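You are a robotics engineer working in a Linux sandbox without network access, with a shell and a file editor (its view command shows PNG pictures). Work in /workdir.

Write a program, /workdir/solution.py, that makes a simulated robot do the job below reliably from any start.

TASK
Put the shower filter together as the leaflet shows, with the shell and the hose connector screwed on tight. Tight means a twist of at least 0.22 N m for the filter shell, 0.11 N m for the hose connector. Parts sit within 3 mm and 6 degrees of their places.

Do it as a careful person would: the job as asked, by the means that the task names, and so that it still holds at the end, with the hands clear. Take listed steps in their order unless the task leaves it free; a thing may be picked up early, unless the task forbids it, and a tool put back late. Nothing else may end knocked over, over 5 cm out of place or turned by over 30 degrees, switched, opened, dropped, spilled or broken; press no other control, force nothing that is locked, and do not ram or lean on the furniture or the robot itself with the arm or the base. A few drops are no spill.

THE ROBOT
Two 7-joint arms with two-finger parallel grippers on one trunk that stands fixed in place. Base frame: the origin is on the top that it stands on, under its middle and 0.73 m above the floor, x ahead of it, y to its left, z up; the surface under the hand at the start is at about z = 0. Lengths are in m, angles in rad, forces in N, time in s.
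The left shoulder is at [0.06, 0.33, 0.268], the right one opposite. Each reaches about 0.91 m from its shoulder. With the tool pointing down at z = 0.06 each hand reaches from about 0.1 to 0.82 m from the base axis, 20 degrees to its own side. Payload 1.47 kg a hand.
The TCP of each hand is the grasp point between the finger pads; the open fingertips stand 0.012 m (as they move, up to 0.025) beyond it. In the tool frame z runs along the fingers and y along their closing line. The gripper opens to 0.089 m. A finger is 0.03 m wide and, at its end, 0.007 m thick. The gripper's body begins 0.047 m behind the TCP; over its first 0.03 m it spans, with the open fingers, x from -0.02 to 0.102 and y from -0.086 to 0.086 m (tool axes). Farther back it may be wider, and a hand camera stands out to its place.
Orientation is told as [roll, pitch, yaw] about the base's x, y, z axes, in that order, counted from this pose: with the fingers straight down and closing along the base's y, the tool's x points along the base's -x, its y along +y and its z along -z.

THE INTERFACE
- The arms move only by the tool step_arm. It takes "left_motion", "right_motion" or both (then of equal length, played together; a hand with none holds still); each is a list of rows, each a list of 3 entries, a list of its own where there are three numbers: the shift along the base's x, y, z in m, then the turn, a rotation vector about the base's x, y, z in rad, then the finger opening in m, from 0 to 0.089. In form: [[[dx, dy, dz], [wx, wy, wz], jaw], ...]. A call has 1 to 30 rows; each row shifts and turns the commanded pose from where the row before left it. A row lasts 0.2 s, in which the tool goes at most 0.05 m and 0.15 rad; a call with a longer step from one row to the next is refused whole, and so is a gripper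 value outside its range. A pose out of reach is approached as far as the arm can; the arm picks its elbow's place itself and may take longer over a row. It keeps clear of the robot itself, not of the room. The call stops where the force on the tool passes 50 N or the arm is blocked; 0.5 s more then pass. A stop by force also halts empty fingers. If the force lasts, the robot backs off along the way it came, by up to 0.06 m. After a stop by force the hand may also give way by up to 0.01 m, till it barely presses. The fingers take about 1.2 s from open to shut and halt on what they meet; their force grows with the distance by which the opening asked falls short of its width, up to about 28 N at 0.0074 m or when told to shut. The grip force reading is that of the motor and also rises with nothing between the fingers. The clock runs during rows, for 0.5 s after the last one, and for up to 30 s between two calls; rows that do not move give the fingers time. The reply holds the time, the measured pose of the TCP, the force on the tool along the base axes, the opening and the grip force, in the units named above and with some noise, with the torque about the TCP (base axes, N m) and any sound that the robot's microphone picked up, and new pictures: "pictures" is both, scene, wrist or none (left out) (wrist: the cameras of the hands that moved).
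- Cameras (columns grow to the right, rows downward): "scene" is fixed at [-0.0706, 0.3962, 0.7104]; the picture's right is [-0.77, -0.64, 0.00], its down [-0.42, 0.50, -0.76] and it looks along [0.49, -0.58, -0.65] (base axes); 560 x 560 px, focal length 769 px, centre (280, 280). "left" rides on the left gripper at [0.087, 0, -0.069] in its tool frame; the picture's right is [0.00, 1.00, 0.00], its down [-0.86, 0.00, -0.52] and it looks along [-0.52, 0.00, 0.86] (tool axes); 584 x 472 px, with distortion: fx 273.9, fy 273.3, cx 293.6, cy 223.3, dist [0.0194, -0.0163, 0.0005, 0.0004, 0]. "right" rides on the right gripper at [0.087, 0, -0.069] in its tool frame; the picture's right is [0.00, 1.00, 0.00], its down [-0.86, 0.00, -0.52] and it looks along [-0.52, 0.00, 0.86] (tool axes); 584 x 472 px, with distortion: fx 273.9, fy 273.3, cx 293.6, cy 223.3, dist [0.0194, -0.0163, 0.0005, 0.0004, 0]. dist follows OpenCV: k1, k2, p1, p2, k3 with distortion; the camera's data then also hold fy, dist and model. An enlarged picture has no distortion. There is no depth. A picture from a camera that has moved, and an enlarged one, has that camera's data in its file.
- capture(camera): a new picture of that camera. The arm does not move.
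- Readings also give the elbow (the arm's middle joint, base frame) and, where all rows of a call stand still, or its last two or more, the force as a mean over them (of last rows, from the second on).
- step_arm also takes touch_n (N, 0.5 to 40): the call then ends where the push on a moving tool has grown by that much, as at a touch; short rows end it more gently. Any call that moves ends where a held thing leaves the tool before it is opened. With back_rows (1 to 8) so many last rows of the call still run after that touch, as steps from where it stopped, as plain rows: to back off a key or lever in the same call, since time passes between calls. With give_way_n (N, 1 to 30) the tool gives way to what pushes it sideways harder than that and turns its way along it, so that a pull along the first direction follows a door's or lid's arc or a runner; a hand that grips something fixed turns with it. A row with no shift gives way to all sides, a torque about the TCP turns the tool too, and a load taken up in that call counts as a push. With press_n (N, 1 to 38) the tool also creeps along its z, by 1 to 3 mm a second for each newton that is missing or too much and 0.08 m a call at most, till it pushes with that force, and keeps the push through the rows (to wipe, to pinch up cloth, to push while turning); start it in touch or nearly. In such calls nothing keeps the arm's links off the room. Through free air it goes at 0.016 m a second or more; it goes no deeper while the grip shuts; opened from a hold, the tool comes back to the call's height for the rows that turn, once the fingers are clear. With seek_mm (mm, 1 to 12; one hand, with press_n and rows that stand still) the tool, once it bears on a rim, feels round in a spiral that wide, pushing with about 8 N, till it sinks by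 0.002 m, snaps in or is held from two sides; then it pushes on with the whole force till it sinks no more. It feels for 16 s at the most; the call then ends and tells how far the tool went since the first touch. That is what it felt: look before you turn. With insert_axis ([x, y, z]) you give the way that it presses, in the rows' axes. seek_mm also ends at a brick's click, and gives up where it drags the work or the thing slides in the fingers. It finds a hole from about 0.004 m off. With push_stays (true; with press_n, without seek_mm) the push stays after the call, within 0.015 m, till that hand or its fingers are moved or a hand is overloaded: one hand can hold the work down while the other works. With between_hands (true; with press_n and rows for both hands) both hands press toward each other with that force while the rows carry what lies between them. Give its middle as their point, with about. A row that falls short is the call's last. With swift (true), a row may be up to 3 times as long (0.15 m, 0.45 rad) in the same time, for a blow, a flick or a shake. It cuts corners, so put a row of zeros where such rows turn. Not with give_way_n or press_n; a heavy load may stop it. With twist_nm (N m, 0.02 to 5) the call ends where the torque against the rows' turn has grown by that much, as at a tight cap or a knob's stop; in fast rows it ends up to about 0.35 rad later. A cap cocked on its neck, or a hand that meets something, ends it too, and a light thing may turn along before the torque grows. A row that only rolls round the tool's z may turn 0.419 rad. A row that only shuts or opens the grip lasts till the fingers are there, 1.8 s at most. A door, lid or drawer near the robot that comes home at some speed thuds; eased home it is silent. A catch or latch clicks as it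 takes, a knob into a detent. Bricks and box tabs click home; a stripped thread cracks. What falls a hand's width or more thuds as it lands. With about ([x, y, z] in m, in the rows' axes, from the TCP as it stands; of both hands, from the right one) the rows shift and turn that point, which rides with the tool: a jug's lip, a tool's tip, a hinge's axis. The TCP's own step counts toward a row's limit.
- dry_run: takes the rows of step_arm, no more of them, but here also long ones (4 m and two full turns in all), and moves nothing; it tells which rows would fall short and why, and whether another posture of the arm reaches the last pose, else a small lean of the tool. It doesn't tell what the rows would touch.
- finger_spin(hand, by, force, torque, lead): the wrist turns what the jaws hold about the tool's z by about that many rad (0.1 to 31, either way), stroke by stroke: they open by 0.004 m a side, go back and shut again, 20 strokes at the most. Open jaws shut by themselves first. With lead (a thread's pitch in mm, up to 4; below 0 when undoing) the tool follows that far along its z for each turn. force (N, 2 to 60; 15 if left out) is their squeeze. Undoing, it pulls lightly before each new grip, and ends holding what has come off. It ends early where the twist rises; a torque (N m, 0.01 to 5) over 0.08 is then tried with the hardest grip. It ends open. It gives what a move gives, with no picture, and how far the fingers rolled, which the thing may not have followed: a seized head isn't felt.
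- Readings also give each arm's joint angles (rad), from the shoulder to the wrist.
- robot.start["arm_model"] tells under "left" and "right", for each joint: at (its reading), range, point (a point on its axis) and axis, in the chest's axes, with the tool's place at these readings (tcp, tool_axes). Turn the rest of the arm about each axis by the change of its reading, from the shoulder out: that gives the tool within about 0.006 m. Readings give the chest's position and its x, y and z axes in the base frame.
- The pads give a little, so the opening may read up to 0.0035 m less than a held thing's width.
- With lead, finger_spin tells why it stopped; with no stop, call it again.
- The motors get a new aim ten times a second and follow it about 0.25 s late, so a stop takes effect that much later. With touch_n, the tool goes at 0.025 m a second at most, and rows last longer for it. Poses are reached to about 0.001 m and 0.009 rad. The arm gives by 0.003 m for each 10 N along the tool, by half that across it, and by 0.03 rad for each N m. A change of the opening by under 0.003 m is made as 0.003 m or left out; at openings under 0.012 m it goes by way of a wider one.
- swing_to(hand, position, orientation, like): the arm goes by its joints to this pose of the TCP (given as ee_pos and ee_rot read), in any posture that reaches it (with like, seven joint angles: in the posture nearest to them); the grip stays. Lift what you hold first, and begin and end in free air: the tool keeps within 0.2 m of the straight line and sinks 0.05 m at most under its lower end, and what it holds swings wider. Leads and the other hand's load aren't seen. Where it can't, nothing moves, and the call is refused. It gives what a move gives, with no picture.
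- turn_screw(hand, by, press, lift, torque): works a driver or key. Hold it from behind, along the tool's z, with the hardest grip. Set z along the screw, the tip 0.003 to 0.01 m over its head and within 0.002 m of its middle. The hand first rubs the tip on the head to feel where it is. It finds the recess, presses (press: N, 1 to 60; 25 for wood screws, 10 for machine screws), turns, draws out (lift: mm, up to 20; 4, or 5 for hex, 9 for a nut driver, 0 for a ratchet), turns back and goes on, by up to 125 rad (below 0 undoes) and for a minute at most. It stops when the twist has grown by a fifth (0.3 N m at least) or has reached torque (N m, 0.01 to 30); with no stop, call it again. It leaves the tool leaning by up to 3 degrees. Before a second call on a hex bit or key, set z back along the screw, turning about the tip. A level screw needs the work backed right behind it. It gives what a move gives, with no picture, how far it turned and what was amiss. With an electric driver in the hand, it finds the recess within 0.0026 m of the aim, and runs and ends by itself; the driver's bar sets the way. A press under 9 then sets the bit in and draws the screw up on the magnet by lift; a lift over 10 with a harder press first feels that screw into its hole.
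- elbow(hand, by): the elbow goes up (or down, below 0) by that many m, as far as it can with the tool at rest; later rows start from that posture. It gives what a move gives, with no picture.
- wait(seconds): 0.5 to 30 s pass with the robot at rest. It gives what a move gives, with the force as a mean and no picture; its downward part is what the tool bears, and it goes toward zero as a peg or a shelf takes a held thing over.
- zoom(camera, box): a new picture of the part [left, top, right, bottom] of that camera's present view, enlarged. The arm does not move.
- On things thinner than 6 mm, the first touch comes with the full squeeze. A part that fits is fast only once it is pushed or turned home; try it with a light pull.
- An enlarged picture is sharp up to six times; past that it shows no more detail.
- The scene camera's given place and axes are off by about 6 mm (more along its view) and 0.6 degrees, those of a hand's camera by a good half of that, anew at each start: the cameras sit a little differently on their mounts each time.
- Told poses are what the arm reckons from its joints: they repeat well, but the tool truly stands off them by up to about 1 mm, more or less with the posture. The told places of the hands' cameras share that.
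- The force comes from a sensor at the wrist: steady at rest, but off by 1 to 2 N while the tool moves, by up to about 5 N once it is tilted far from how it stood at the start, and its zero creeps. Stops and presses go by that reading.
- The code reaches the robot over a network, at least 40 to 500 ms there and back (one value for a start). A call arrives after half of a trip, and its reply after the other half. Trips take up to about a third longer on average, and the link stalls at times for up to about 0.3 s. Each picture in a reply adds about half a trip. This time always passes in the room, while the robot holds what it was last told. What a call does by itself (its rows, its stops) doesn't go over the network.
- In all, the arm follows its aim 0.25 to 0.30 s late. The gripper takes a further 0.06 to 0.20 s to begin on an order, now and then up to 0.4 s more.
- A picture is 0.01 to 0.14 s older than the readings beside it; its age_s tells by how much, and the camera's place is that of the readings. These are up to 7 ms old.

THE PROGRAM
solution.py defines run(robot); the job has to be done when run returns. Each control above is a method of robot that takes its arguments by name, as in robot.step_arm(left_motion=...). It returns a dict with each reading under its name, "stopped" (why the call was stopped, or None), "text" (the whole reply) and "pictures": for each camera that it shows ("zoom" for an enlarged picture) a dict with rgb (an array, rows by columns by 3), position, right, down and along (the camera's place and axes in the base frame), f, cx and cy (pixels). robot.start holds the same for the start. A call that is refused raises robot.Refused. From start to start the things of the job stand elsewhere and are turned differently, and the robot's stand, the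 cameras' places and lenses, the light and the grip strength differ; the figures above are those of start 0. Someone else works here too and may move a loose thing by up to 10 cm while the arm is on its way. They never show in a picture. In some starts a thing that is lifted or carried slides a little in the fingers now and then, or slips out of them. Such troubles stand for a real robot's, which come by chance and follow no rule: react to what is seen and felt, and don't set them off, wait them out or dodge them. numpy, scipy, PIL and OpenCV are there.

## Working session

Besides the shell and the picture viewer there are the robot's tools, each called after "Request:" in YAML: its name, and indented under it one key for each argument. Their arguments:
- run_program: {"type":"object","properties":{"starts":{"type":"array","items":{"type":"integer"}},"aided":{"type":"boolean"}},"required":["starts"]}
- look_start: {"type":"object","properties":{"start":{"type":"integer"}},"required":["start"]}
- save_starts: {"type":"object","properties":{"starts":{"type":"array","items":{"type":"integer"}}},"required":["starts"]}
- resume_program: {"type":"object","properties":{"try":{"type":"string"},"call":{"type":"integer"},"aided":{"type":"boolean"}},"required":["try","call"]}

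Start 0 reads:
t: 0.0
left_ee_pos: [0.3699, 0.1285, 0.3003]
left_ee_rot: [0.002, 0.002, 0.002]
left_wrist_force: [0.0, -0.1, -0.1]
left_moment: [0.01, 0.0, 0.0]
left_gripper_width: 0.0888
left_grasp_force: 0.0
left_joint angles: [1.058, -0.407, -0.4, 2.197, -0.159, 1.328, -2.416]
left_elbow: [0.0432, 0.4021, 0.5561]
right_ee_pos: [0.4063, -0.2212, 0.2805]
right_ee_rot: [0.0, 0.0, 0.0]
right_wrist_force: [0.0, -0.1, -0.1]
right_moment: [0.01, 0.01, 0.0]
right_gripper_width: 0.0888
right_grasp_force: 0.1
right_joint angles: [1.356, -0.634, -0.826, 2.248, -0.461, 1.377, -2.41]
right_elbow: [0.0671, -0.4802, 0.5249]
chest position: [-0.0, -0.0001, 0.2679]
chest axes: [[1.0, -0.0002, 0.0], [0.0002, 1.0, 0.0], [0.0, 0.0, 1.0]]
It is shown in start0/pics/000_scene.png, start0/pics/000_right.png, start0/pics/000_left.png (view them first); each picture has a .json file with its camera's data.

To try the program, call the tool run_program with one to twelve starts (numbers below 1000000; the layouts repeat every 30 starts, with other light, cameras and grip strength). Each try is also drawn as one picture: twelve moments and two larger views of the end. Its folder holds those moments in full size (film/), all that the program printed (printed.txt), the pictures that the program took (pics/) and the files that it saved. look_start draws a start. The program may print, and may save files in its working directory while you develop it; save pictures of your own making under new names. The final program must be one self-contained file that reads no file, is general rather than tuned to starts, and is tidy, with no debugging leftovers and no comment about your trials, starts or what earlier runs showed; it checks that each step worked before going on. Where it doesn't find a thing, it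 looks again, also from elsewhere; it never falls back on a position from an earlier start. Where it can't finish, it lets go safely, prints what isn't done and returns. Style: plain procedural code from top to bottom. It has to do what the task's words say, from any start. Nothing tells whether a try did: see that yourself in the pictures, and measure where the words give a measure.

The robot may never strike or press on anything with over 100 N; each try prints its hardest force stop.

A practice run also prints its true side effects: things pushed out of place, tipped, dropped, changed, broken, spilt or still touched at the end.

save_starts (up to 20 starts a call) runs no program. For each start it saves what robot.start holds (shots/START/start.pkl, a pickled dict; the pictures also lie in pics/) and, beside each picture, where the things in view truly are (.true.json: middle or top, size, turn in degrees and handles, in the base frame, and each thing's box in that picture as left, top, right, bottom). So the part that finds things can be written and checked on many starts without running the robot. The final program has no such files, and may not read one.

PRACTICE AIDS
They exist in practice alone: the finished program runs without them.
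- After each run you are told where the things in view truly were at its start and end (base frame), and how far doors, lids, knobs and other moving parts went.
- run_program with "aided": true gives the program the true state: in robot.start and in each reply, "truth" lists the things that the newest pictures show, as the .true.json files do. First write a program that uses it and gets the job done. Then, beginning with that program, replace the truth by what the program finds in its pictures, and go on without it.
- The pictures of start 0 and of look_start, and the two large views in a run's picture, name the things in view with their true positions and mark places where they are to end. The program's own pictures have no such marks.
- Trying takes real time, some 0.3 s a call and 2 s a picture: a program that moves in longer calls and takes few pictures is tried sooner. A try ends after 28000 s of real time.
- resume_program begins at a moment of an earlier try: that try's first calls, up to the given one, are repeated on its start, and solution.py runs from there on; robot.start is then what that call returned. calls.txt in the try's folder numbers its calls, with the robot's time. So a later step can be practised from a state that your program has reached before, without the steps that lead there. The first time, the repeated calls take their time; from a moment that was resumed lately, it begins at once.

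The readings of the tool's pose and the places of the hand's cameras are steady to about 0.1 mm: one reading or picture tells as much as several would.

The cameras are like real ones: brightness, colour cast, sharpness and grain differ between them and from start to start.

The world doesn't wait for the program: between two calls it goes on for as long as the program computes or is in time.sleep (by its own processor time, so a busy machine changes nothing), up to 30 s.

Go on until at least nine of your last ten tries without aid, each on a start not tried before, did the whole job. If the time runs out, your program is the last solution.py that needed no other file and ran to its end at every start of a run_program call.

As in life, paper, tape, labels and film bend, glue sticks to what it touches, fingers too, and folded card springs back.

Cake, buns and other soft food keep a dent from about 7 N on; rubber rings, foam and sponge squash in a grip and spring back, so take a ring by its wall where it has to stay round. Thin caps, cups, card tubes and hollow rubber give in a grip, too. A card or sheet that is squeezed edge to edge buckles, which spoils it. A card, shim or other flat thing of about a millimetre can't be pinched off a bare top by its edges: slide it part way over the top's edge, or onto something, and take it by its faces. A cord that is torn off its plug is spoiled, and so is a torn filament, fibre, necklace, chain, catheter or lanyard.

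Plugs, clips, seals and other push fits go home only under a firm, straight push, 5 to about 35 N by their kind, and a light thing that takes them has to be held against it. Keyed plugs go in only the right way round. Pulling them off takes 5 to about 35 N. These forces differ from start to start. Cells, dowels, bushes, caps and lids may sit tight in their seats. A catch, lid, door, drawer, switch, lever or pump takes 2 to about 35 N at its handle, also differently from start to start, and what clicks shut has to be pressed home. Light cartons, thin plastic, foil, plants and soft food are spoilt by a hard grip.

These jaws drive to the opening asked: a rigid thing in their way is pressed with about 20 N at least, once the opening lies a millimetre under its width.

```bash
cd /workdir; ls -laR . | head -50; cat start0/pics/*.json; nproc; free -g
```

```text
.:
total 16
drwxr-xr-x  4 agent agent 4096 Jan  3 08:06 .
drwxr-xr-x 22 root  root  4096 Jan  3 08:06 ..
drwxr-xr-x  2 agent agent 4096 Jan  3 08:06 pics
drwxr-xr-x  3 agent agent 4096 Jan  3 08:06 start0

./pics:
total 8
drwxr-xr-x 2 agent agent 4096 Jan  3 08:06 .
drwxr-xr-x 4 agent agent 4096 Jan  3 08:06 ..

./start0:
total 12
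drwxr-xr-x 3 agent agent 4096 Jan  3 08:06 .
drwxr-xr-x 4 agent agent 4096 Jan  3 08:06 ..
drwxr-xr-x 2 agent agent 4096 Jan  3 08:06 pics

./start0/pics:
total 1248
drwxr-xr-x 2 agent agent   4096 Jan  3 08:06 .
drwxr-xr-x 3 agent agent   4096 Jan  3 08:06 ..
-rw-r--r-- 1 agent agent    272 Jan  1  1970 000_left.json
-rw-r--r-- 1 agent agent 351126 Jan  1  1970 000_left.png
-rw-r--r-- 1 agent agent    275 Jan  1  1970 000_right.json
-rw-r--r-- 1 agent agent 381311 Jan  1  1970 000_right.png
-rw-r--r-- 1 agent agent    198 Jan  1  1970 000_scene.json
-rw-r--r-- 1 agent agent 518038 Jan  1  1970 000_scene.png
{"position": [0.2835, 0.1282, 0.369], "right": [0.0006, 1.0, 0.0012], "down": [0.8569, -0.0011, 0.5156], "along": [0.5156, 0.0007, -0.8569], "f": 273.9, "cx": 293.6, "cy": 223.3, "fy": 273.3, "dist": [0.0194, -0.0163, 0.0005, 0.0004, 0], "model": "radial", "age_s": 0.043}{"position": [0.3198, -0.2209, 0.3494], "right": [0.0016, 1.0, -0.0011], "down": [0.8555, -0.0008, 0.5178], "along": [0.5178, -0.0017, -0.8555], "f": 273.9, "cx": 293.6, "cy": 223.3, "fy": 273.3, "dist": [0.0194, -0.0163, 0.0005, 0.0004, 0], "model": "radial", "age_s": 0.05}{"position": [-0.0706, 0.3962, 0.7104], "right": [-0.7671, -0.6415, 0.0], "down": [-0.4177, 0.4994, -0.759], "along": [0.4869, -0.5823, -0.651], "f": 769.3, "cx": 280.0, "cy": 280.0, "age_s": 0.066}2
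               total        used        free      shared  buff/cache   available
Mem:               3           0           3           0           0           3
Swap:              0           0           0
```

View /workdir/start0/pics/000_scene.png

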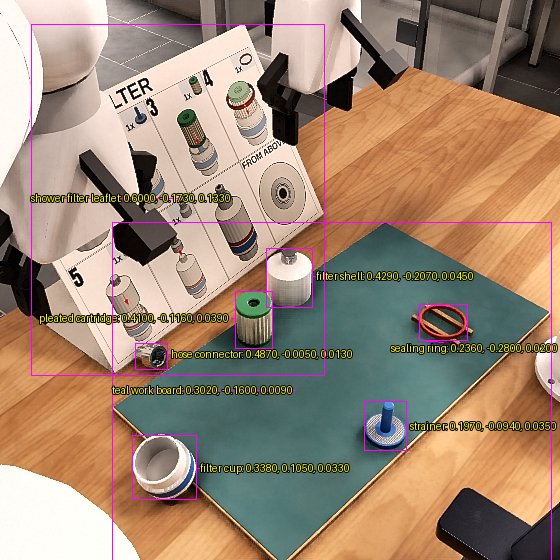

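View /workdir/start0/pics/000_right.png

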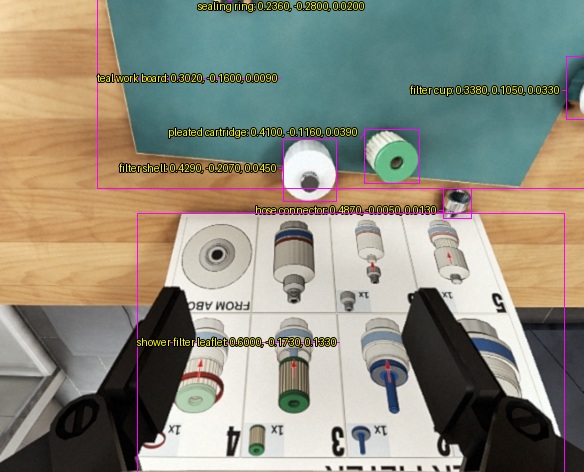

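View /workdir/start0/pics/000_left.png

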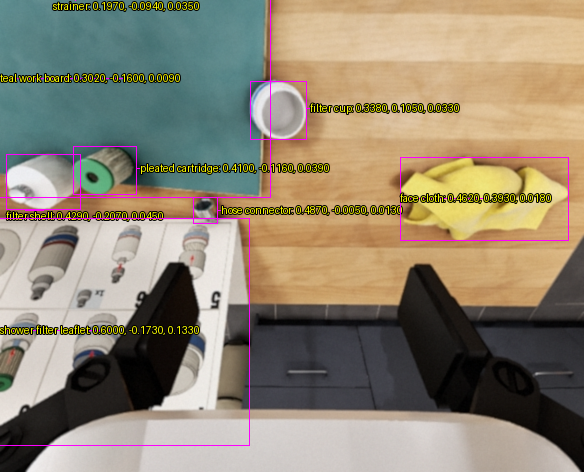

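Request:
save_starts:
  starts: [0,1,2,3,4,5,6,7,8,9,10,11,12,13,14,15,16,17,18,19]

```text
shots/0: start.pkl, pics/000_scene.true.json, pics/000_right.true.json, pics/000_left.true.json
shots/1: start.pkl, pics/000_scene.true.json, pics/000_right.true.json, pics/000_left.true.json
shots/2: start.pkl, pics/000_scene.true.json, pics/000_right.true.json, pics/000_left.true.json
shots/3: start.pkl, pics/000_scene.true.json, pics/000_right.true.json, pics/000_left.true.json
shots/4: start.pkl, pics/000_scene.true.json, pics/000_right.true.json, pics/000_left.true.json
shots/5: start.pkl, pics/000_scene.true.json, pics/000_right.true.json, pics/000_left.true.json
shots/6: start.pkl, pics/000_scene.true.json, pics/000_right.true.json, pics/000_left.true.json
shots/7: start.pkl, pics/000_scene.true.json, pics/000_right.true.json, pics/000_left.true.json
shots/8: start.pkl, pics/000_scene.true.json, pics/000_right.true.json, pics/000_left.true.json
shots/9: start.pkl, pics/000_scene.true.json, pics/000_right.true.json, pics/000_left.true.json
shots/10: start.pkl, pics/000_scene.true.json, pics/000_right.true.json, pics/000_left.true.json
shots/11: start.pkl, pics/000_scene.true.json, pics/000_right.true.json, pics/000_left.true.json
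shots/12: start.pkl, pics/000_scene.true.json, pics/000_right.true.json, pics/000_left.true.json
shots/13: start.pkl, pics/000_scene.true.json, pics/000_right.true.json, pics/000_left.true.json
shots/14: start.pkl, pics/000_scene.true.json, pics/000_right.true.json, pics/000_left.true.json
shots/15: start.pkl, pics/000_scene.true.json, pics/000_right.true.json, pics/000_left.true.json
shots/16: start.pkl, pics/000_scene.true.json, pics/000_right.true.json, pics/000_left.true.json
shots/17: start.pkl, pics/000_scene.true.json, pics/000_right.true.json, pics/000_left.true.json
shots/18: start.pkl, pics/000_scene.true.json, pics/000_right.true.json, pics/000_left.true.json
shots/19: start.pkl, pics/000_scene.true.json, pics/000_right.true.json, pics/000_left.true.json
```

Request:
save_starts:
  starts: [20,21,22,23,24,25,26,27,28,29]

```text
shots/20: start.pkl, pics/000_scene.true.json, pics/000_right.true.json, pics/000_left.true.json
shots/21: start.pkl, pics/000_scene.true.json, pics/000_right.true.json, pics/000_left.true.json
shots/22: start.pkl, pics/000_scene.true.json, pics/000_right.true.json, pics/000_left.true.json
shots/23: start.pkl, pics/000_scene.true.json, pics/000_right.true.json, pics/000_left.true.json
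shots/24: start.pkl, pics/000_scene.true.json, pics/000_right.true.json, pics/000_left.true.json
shots/25: start.pkl, pics/000_scene.true.json, pics/000_right.true.json, pics/000_left.true.json
shots/26: start.pkl, pics/000_scene.true.json, pics/000_right.true.json, pics/000_left.true.json
shots/27: start.pkl, pics/000_scene.true.json, pics/000_right.true.json, pics/000_left.true.json
shots/28: start.pkl, pics/000_scene.true.json, pics/000_right.true.json, pics/000_left.true.json
shots/29: start.pkl, pics/000_scene.true.json, pics/000_right.true.json, pics/000_left.true.json
```

```bash
cd /workdir; ls -la shots/0 shots/0/pics; cat shots/0/pics/000_scene.true.json; echo; cat shots/0/pics/000_left.true.json; python3 -c "
import pickle
d=pickle.load(open('shots/0/start.pkl','rb'))
for k,v in d.items():
    if k!='pictures': print(k,v)
for k,v in d['pictures'].items(): print(k,{a:(b if a!='rgb' else b.shape) for a,b in v.items()})
"; python3 -V; pip list 2>/dev/null
```

```text
shots/0:
total 2552
drwxr-xr-x  3 agent agent    4096 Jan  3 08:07 .
drwxr-xr-x 32 agent agent    4096 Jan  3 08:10 ..
drwxr-xr-x  2 agent agent    4096 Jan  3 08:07 pics
-rw-r--r--  1 agent agent 2599561 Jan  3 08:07 start.pkl

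shots/0/pics:
total 1248
drwxr-xr-x 2 agent agent   4096 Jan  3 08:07 .
drwxr-xr-x 3 agent agent   4096 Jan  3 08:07 ..
-rw-r--r-- 1 agent agent    272 Jan  1  1970 000_left.json
-rw-r--r-- 1 agent agent 349083 Jan  1  1970 000_left.png
-rw-r--r-- 1 agent agent   1718 Jan  1  1970 000_left.true.json
-rw-r--r-- 1 agent agent    275 Jan  1  1970 000_right.json
-rw-r--r-- 1 agent agent 380089 Jan  1  1970 000_right.png
-rw-r--r-- 1 agent agent   1693 Jan  1  1970 000_right.true.json
-rw-r--r-- 1 agent agent    198 Jan  1  1970 000_scene.json
-rw-r--r-- 1 agent agent 510637 Jan  1  1970 000_scene.png
-rw-r--r-- 1 agent agent   1723 Jan  1  1970 000_scene.true.json
{"time_s": 0.0, "things": [{"name": "filter cup", "centre": [0.338, 0.105, 0.033], "size": [0.059, 0.059, 0.056], "yaw": 127.0, "tilt": 18, "foot_top_z": [-0.006, 0.073], "box": [132, 435, 196, 499]}, {"name": "strainer", "centre": [0.197, -0.094, 0.035], "size": [0.046, 0.046, 0.05], "yaw": 89.0, "tilt": 0, "foot_top_z": [0.01, 0.06], "box": [364, 401, 406, 450]}, {"name": "pleated cartridge", "centre": [0.41, -0.116, 0.039], "size": [0.045, 0.045, 0.058], "yaw": 171.0, "tilt": 0, "foot_top_z": [0.01, 0.068], "box": [235, 291, 272, 348]}, {"name": "sealing ring", "centre": [0.236, -0.28, 0.02], "size": [0.059, 0.059, 0.006], "yaw": -95.0, "tilt": 0, "foot_top_z": [0.017, 0.023], "box": [419, 304, 467, 340]}, {"name": "filter shell", "centre": [0.429, -0.207, 0.045], "size": [0.059, 0.059, 0.069], "yaw": 177.0, "tilt": 0, "foot_top_z": [0.01, 0.079], "box": [266, 248, 312, 307]}, {"name": "hose connector", "centre": [0.487, -0.005, 0.013], "size": [0.03, 0.03, 0.035], "yaw": 124.0, "tilt": 109, "foot_top_z": [-0.012, 0.039], "box": [135, 343, 167, 369]}, {"name": "shower filter leaflet", "centre": [0.6, -0.173, 0.133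], "size": [0.42, 0.193, 0.265], "yaw": -90.0, "tilt": 0, "foot_top_z": [0.0, 0.265], "box": [31, 24, 324, 375]}, {"name": "teal work board", "centre": [0.302, -0.16, 0.009], "size": [0.5, 0.28, 0.017], "yaw": -95.0, "tilt": 0, "foot_top_z": [0.0, 0.017], "box": [112, 222, 551, 560]}, {"name": "face cloth", "centre": [0.462, 0.393, 0.018], "corners": [[0.519, 0.509, 0.003], [0.445, 0.51, 0.003], [0.43, 0.282, 0.024], [0.496, 0.291, 0.018]], "top_z": 0.05, "own_corners": [[0.519, 0.395, 0.003], [0.496, 0.291, 0.018], [0.442, 0.271, 0.029], [0.519, 0.509, 0.003]], "lies_open": 0.29}]}
{"time_s": 0.0, "things": [{"name": "filter cup", "centre": [0.338, 0.105, 0.033], "size": [0.059, 0.059, 0.056], "yaw": 127.0, "tilt": 18, "foot_top_z": [-0.006, 0.073], "box": [250, 81, 306, 139]}, {"name": "strainer", "centre": [0.197, -0.094, 0.035], "size": [0.046, 0.046, 0.05], "yaw": 89.0, "tilt": 0, "foot_top_z": [0.01, 0.06], "box": [53, -34, 97, -16]}, {"name": "pleated cartridge", "centre": [0.41, -0.116, 0.039], "size": [0.045, 0.045, 0.058], "yaw": 171.0, "tilt": 0, "foot_top_z": [0.01, 0.068], "box": [73, 146, 136, 194]}, {"name": "sealing ring", "centre": [0.236, -0.28, 0.02], "size": [0.059, 0.059, 0.006], "yaw": -95.0, "tilt": 0, "foot_top_z": [0.017, 0.023]}, {"name": "filter shell", "centre": [0.429, -0.207, 0.045], "size": [0.059, 0.059, 0.069], "yaw": 177.0, "tilt": 0, "foot_top_z": [0.01, 0.079], "box": [6, 154, 80, 209]}, {"name": "hose connector", "centre": [0.487, -0.005, 0.013], "size": [0.03, 0.03, 0.035], "yaw": 124.0, "tilt": 109, "foot_top_z": [-0.012, 0.039], "box": [193, 197, 217, 223]}, {"name": "shower filter leaflet", "centre": [0.6, -0.173, 0.133], "size": [0.42, 0.193, 0.265], "yaw": -90.0, "tilt": 0, "foot_top_z": [0.0, 0.265], "box": [-25, 218, 249, 445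]}, {"name": "teal work board", "centre": [0.302, -0.16, 0.009], "size": [0.5, 0.28, 0.017], "yaw": -95.0, "tilt": 0, "foot_top_z": [0.0, 0.017], "box": [-24, -37, 270, 197]}, {"name": "face cloth", "centre": [0.462, 0.393, 0.018], "corners": [[0.519, 0.509, 0.003], [0.445, 0.51, 0.003], [0.43, 0.282, 0.024], [0.496, 0.291, 0.018]], "top_z": 0.05, "own_corners": [[0.519, 0.395, 0.003], [0.496, 0.291, 0.018], [0.442, 0.271, 0.029], [0.519, 0.509, 0.003]], "lies_open": 0.29, "box": [400, 157, 568, 240]}]}stopped None
text t: 0.0
left_ee_pos: [0.3699, 0.1285, 0.3003]
left_ee_rot: [0.002, 0.002, 0.002]
left_wrist_force: [0.0, -0.1, -0.1]
left_moment: [0.01, 0.0, 0.0]
left_gripper_width: 0.0888
left_grasp_force: 0.0
left_joint angles: [1.058, -0.407, -0.4, 2.197, -0.159, 1.328, -2.416]
left_elbow: [0.0432, 0.4021, 0.5561]
right_ee_pos: [0.4063, -0.2212, 0.2805]
right_ee_rot: [0.0, 0.0, 0.0]
right_wrist_force: [0.0, -0.1, -0.1]
right_moment: [0.01, 0.01, 0.0]
right_gripper_width: 0.0888
right_grasp_force: 0.1
right_joint angles: [1.356, -0.634, -0.826, 2.248, -0.461, 1.377, -2.41]
right_elbow: [0.0671, -0.4802, 0.5249]
chest position: [-0.0, -0.0001, 0.2679]
chest axes: [[1.0, -0.0002, 0.0], [0.0002, 1.0, 0.0], [0.0, 0.0, 1.0]]
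t 0.0
left_ee_pos [0.3699, 0.1285, 0.3003]
left_ee_rot [0.002, 0.002, 0.002]
left_wrist_force [0.0, -0.1, -0.1]
left_moment [0.01, 0.0, 0.0]
left_gripper_width 0.0888
left_grasp_force 0.0
left_joint angles [1.058, -0.407, -0.4, 2.197, -0.159, 1.328, -2.416]
left_elbow [0.0432, 0.4021, 0.5561]
right_ee_pos [0.4063, -0.2212, 0.2805]
right_ee_rot [0.0, 0.0, 0.0]
right_wrist_force [0.0, -0.1, -0.1]
right_moment [0.01, 0.01, 0.0]
right_gripper_width 0.0888
right_grasp_force 0.1
right_joint angles [1.356, -0.634, -0.826, 2.248, -0.461, 1.377, -2.41]
right_elbow [0.0671, -0.4802, 0.5249]
chest position [-0.0, -0.0001, 0.2679]
chest axes [[1.0, -0.0002, 0.0], [0.0002, 1.0, 0.0], [0.0, 0.0, 1.0]]
arm_model {'left': {'at': [1.05697, -0.40614, -0.40038, 2.1965, -0.15917, 1.32767, -2.41501], 'range': [[-3.05433, 3.05433], [-2.02458, 2.05949], [-3.05433, 3.05433], [-0.05236, 3.15905], [-3.05433, 3.05433], [-1.65806, 3.10669], [-3.05433, 3.05433]], 'point': [[0.06, 0.33, 0.0], [0.06, 0.33, 0.0], [0.0031, 0.4308, 0.2692], [0.0427, 0.4022, 0.2883], [0.3135, 0.1787, 0.2793], [0.3135, 0.1787, 0.2793], [0.3701, 0.1284, 0.1821]], 'axis': [[0.0, 0.0, -1.0], [0.8709, 0.4915, 0.0], [0.1942, -0.3441, -0.9186], [0.626, 0.7645, -0.154], [-0.7259, 0.6434, 0.2431], [0.6632, 0.7484, -0.0003], [0.002, -0.0014, 1.0]], 'slides': [False, False, False, False, False, False, False], 'tcp': [0.3698, 0.1286, 0.0323], 'tool_axes': [[-1.0, -0.0014, 0.002], [-0.0014, 1.0, 0.0014], [-0.002, 0.0014, -1.0]]}, 'right': {'at': [1.35542, -0.63408, -0.82641, 2.24816, -0.46077, 1.37794, -2.40978], 'range': [[-3.05433, 3.05433], [-2.02458, 2.05949], [-3.05433, 3.05433], [-0.05236, 3.15905], [-3.05433, 3.05433], [-1.65806, 3.10669], [-3.05433, 3.05433]], 'point': [[0.06, -0.33, 0.0], [0.06, -0.33, 0.0], [0.0229, -0.4996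, 0.2361], [0.0668, -0.4798, 0.2572], [0.3497, -0.2719, 0.2595], [0.3497, -0.2719, 0.2595], [0.4063, -0.2212, 0.1625]], 'axis': [[0.0, 0.0, 1.0], [-0.9769, 0.2136, 0.0], [-0.1266, -0.5788, 0.8056], [-0.5354, 0.7236, 0.4357], [0.73, 0.6558, -0.1922], [-0.6684, 0.7438, -0.0008], [0.0002, -0.0009, -1.0]], 'slides': [False, False, False, False, False, False, False], 'tcp': [0.4063, -0.2213, 0.0127], 'tool_axes': [[-1.0, -0.0002, -0.0002], [-0.0002, 1.0, -0.0009], [0.0002, -0.0009, -1.0]]}}
scene {'position': array([-0.0706,  0.3962,  0.7104]), 'right': array([-0.7671, -0.6415,  0.    ]), 'down': array([-0.4177,  0.4994, -0.759 ]), 'along': array([ 0.4869, -0.5823, -0.651 ]), 'f': 769.3, 'cx': 280.0, 'cy': 280.0, 'age_s': 0.066, 'rgb': (560, 560, 3)}
right {'position': array([ 0.3198, -0.2209,  0.3494]), 'right': array([ 0.0016,  1.    , -0.0011]), 'down': array([ 8.555e-01, -8.000e-04,  5.178e-01]), 'along': array([ 0.5178, -0.0017, -0.8555]), 'f': 273.9, 'cx': 293.6, 'cy': 223.3, 'fy': 273.3, 'dist': array([ 0.0194, -0.0163,  0.0005,  0.0004,  0.    ]), 'model': 'radial', 'age_s': 0.05, 'rgb': (472, 584, 3)}
left {'position': array([0.2835, 0.1282, 0.369 ]), 'right': array([6.0e-04, 1.0e+00, 1.2e-03]), 'down': array([ 0.8569, -0.0011,  0.5156]), 'along': array([ 5.156e-01,  7.000e-04, -8.569e-01]), 'f': 273.9, 'cx': 293.6, 'cy': 223.3, 'fy': 273.3, 'dist': array([ 0.0194, -0.0163,  0.0005,  0.0004,  0.    ]), 'model': 'radial', 'age_s': 0.043, 'rgb': (472, 584, 3)}
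Python 3.13.15
```

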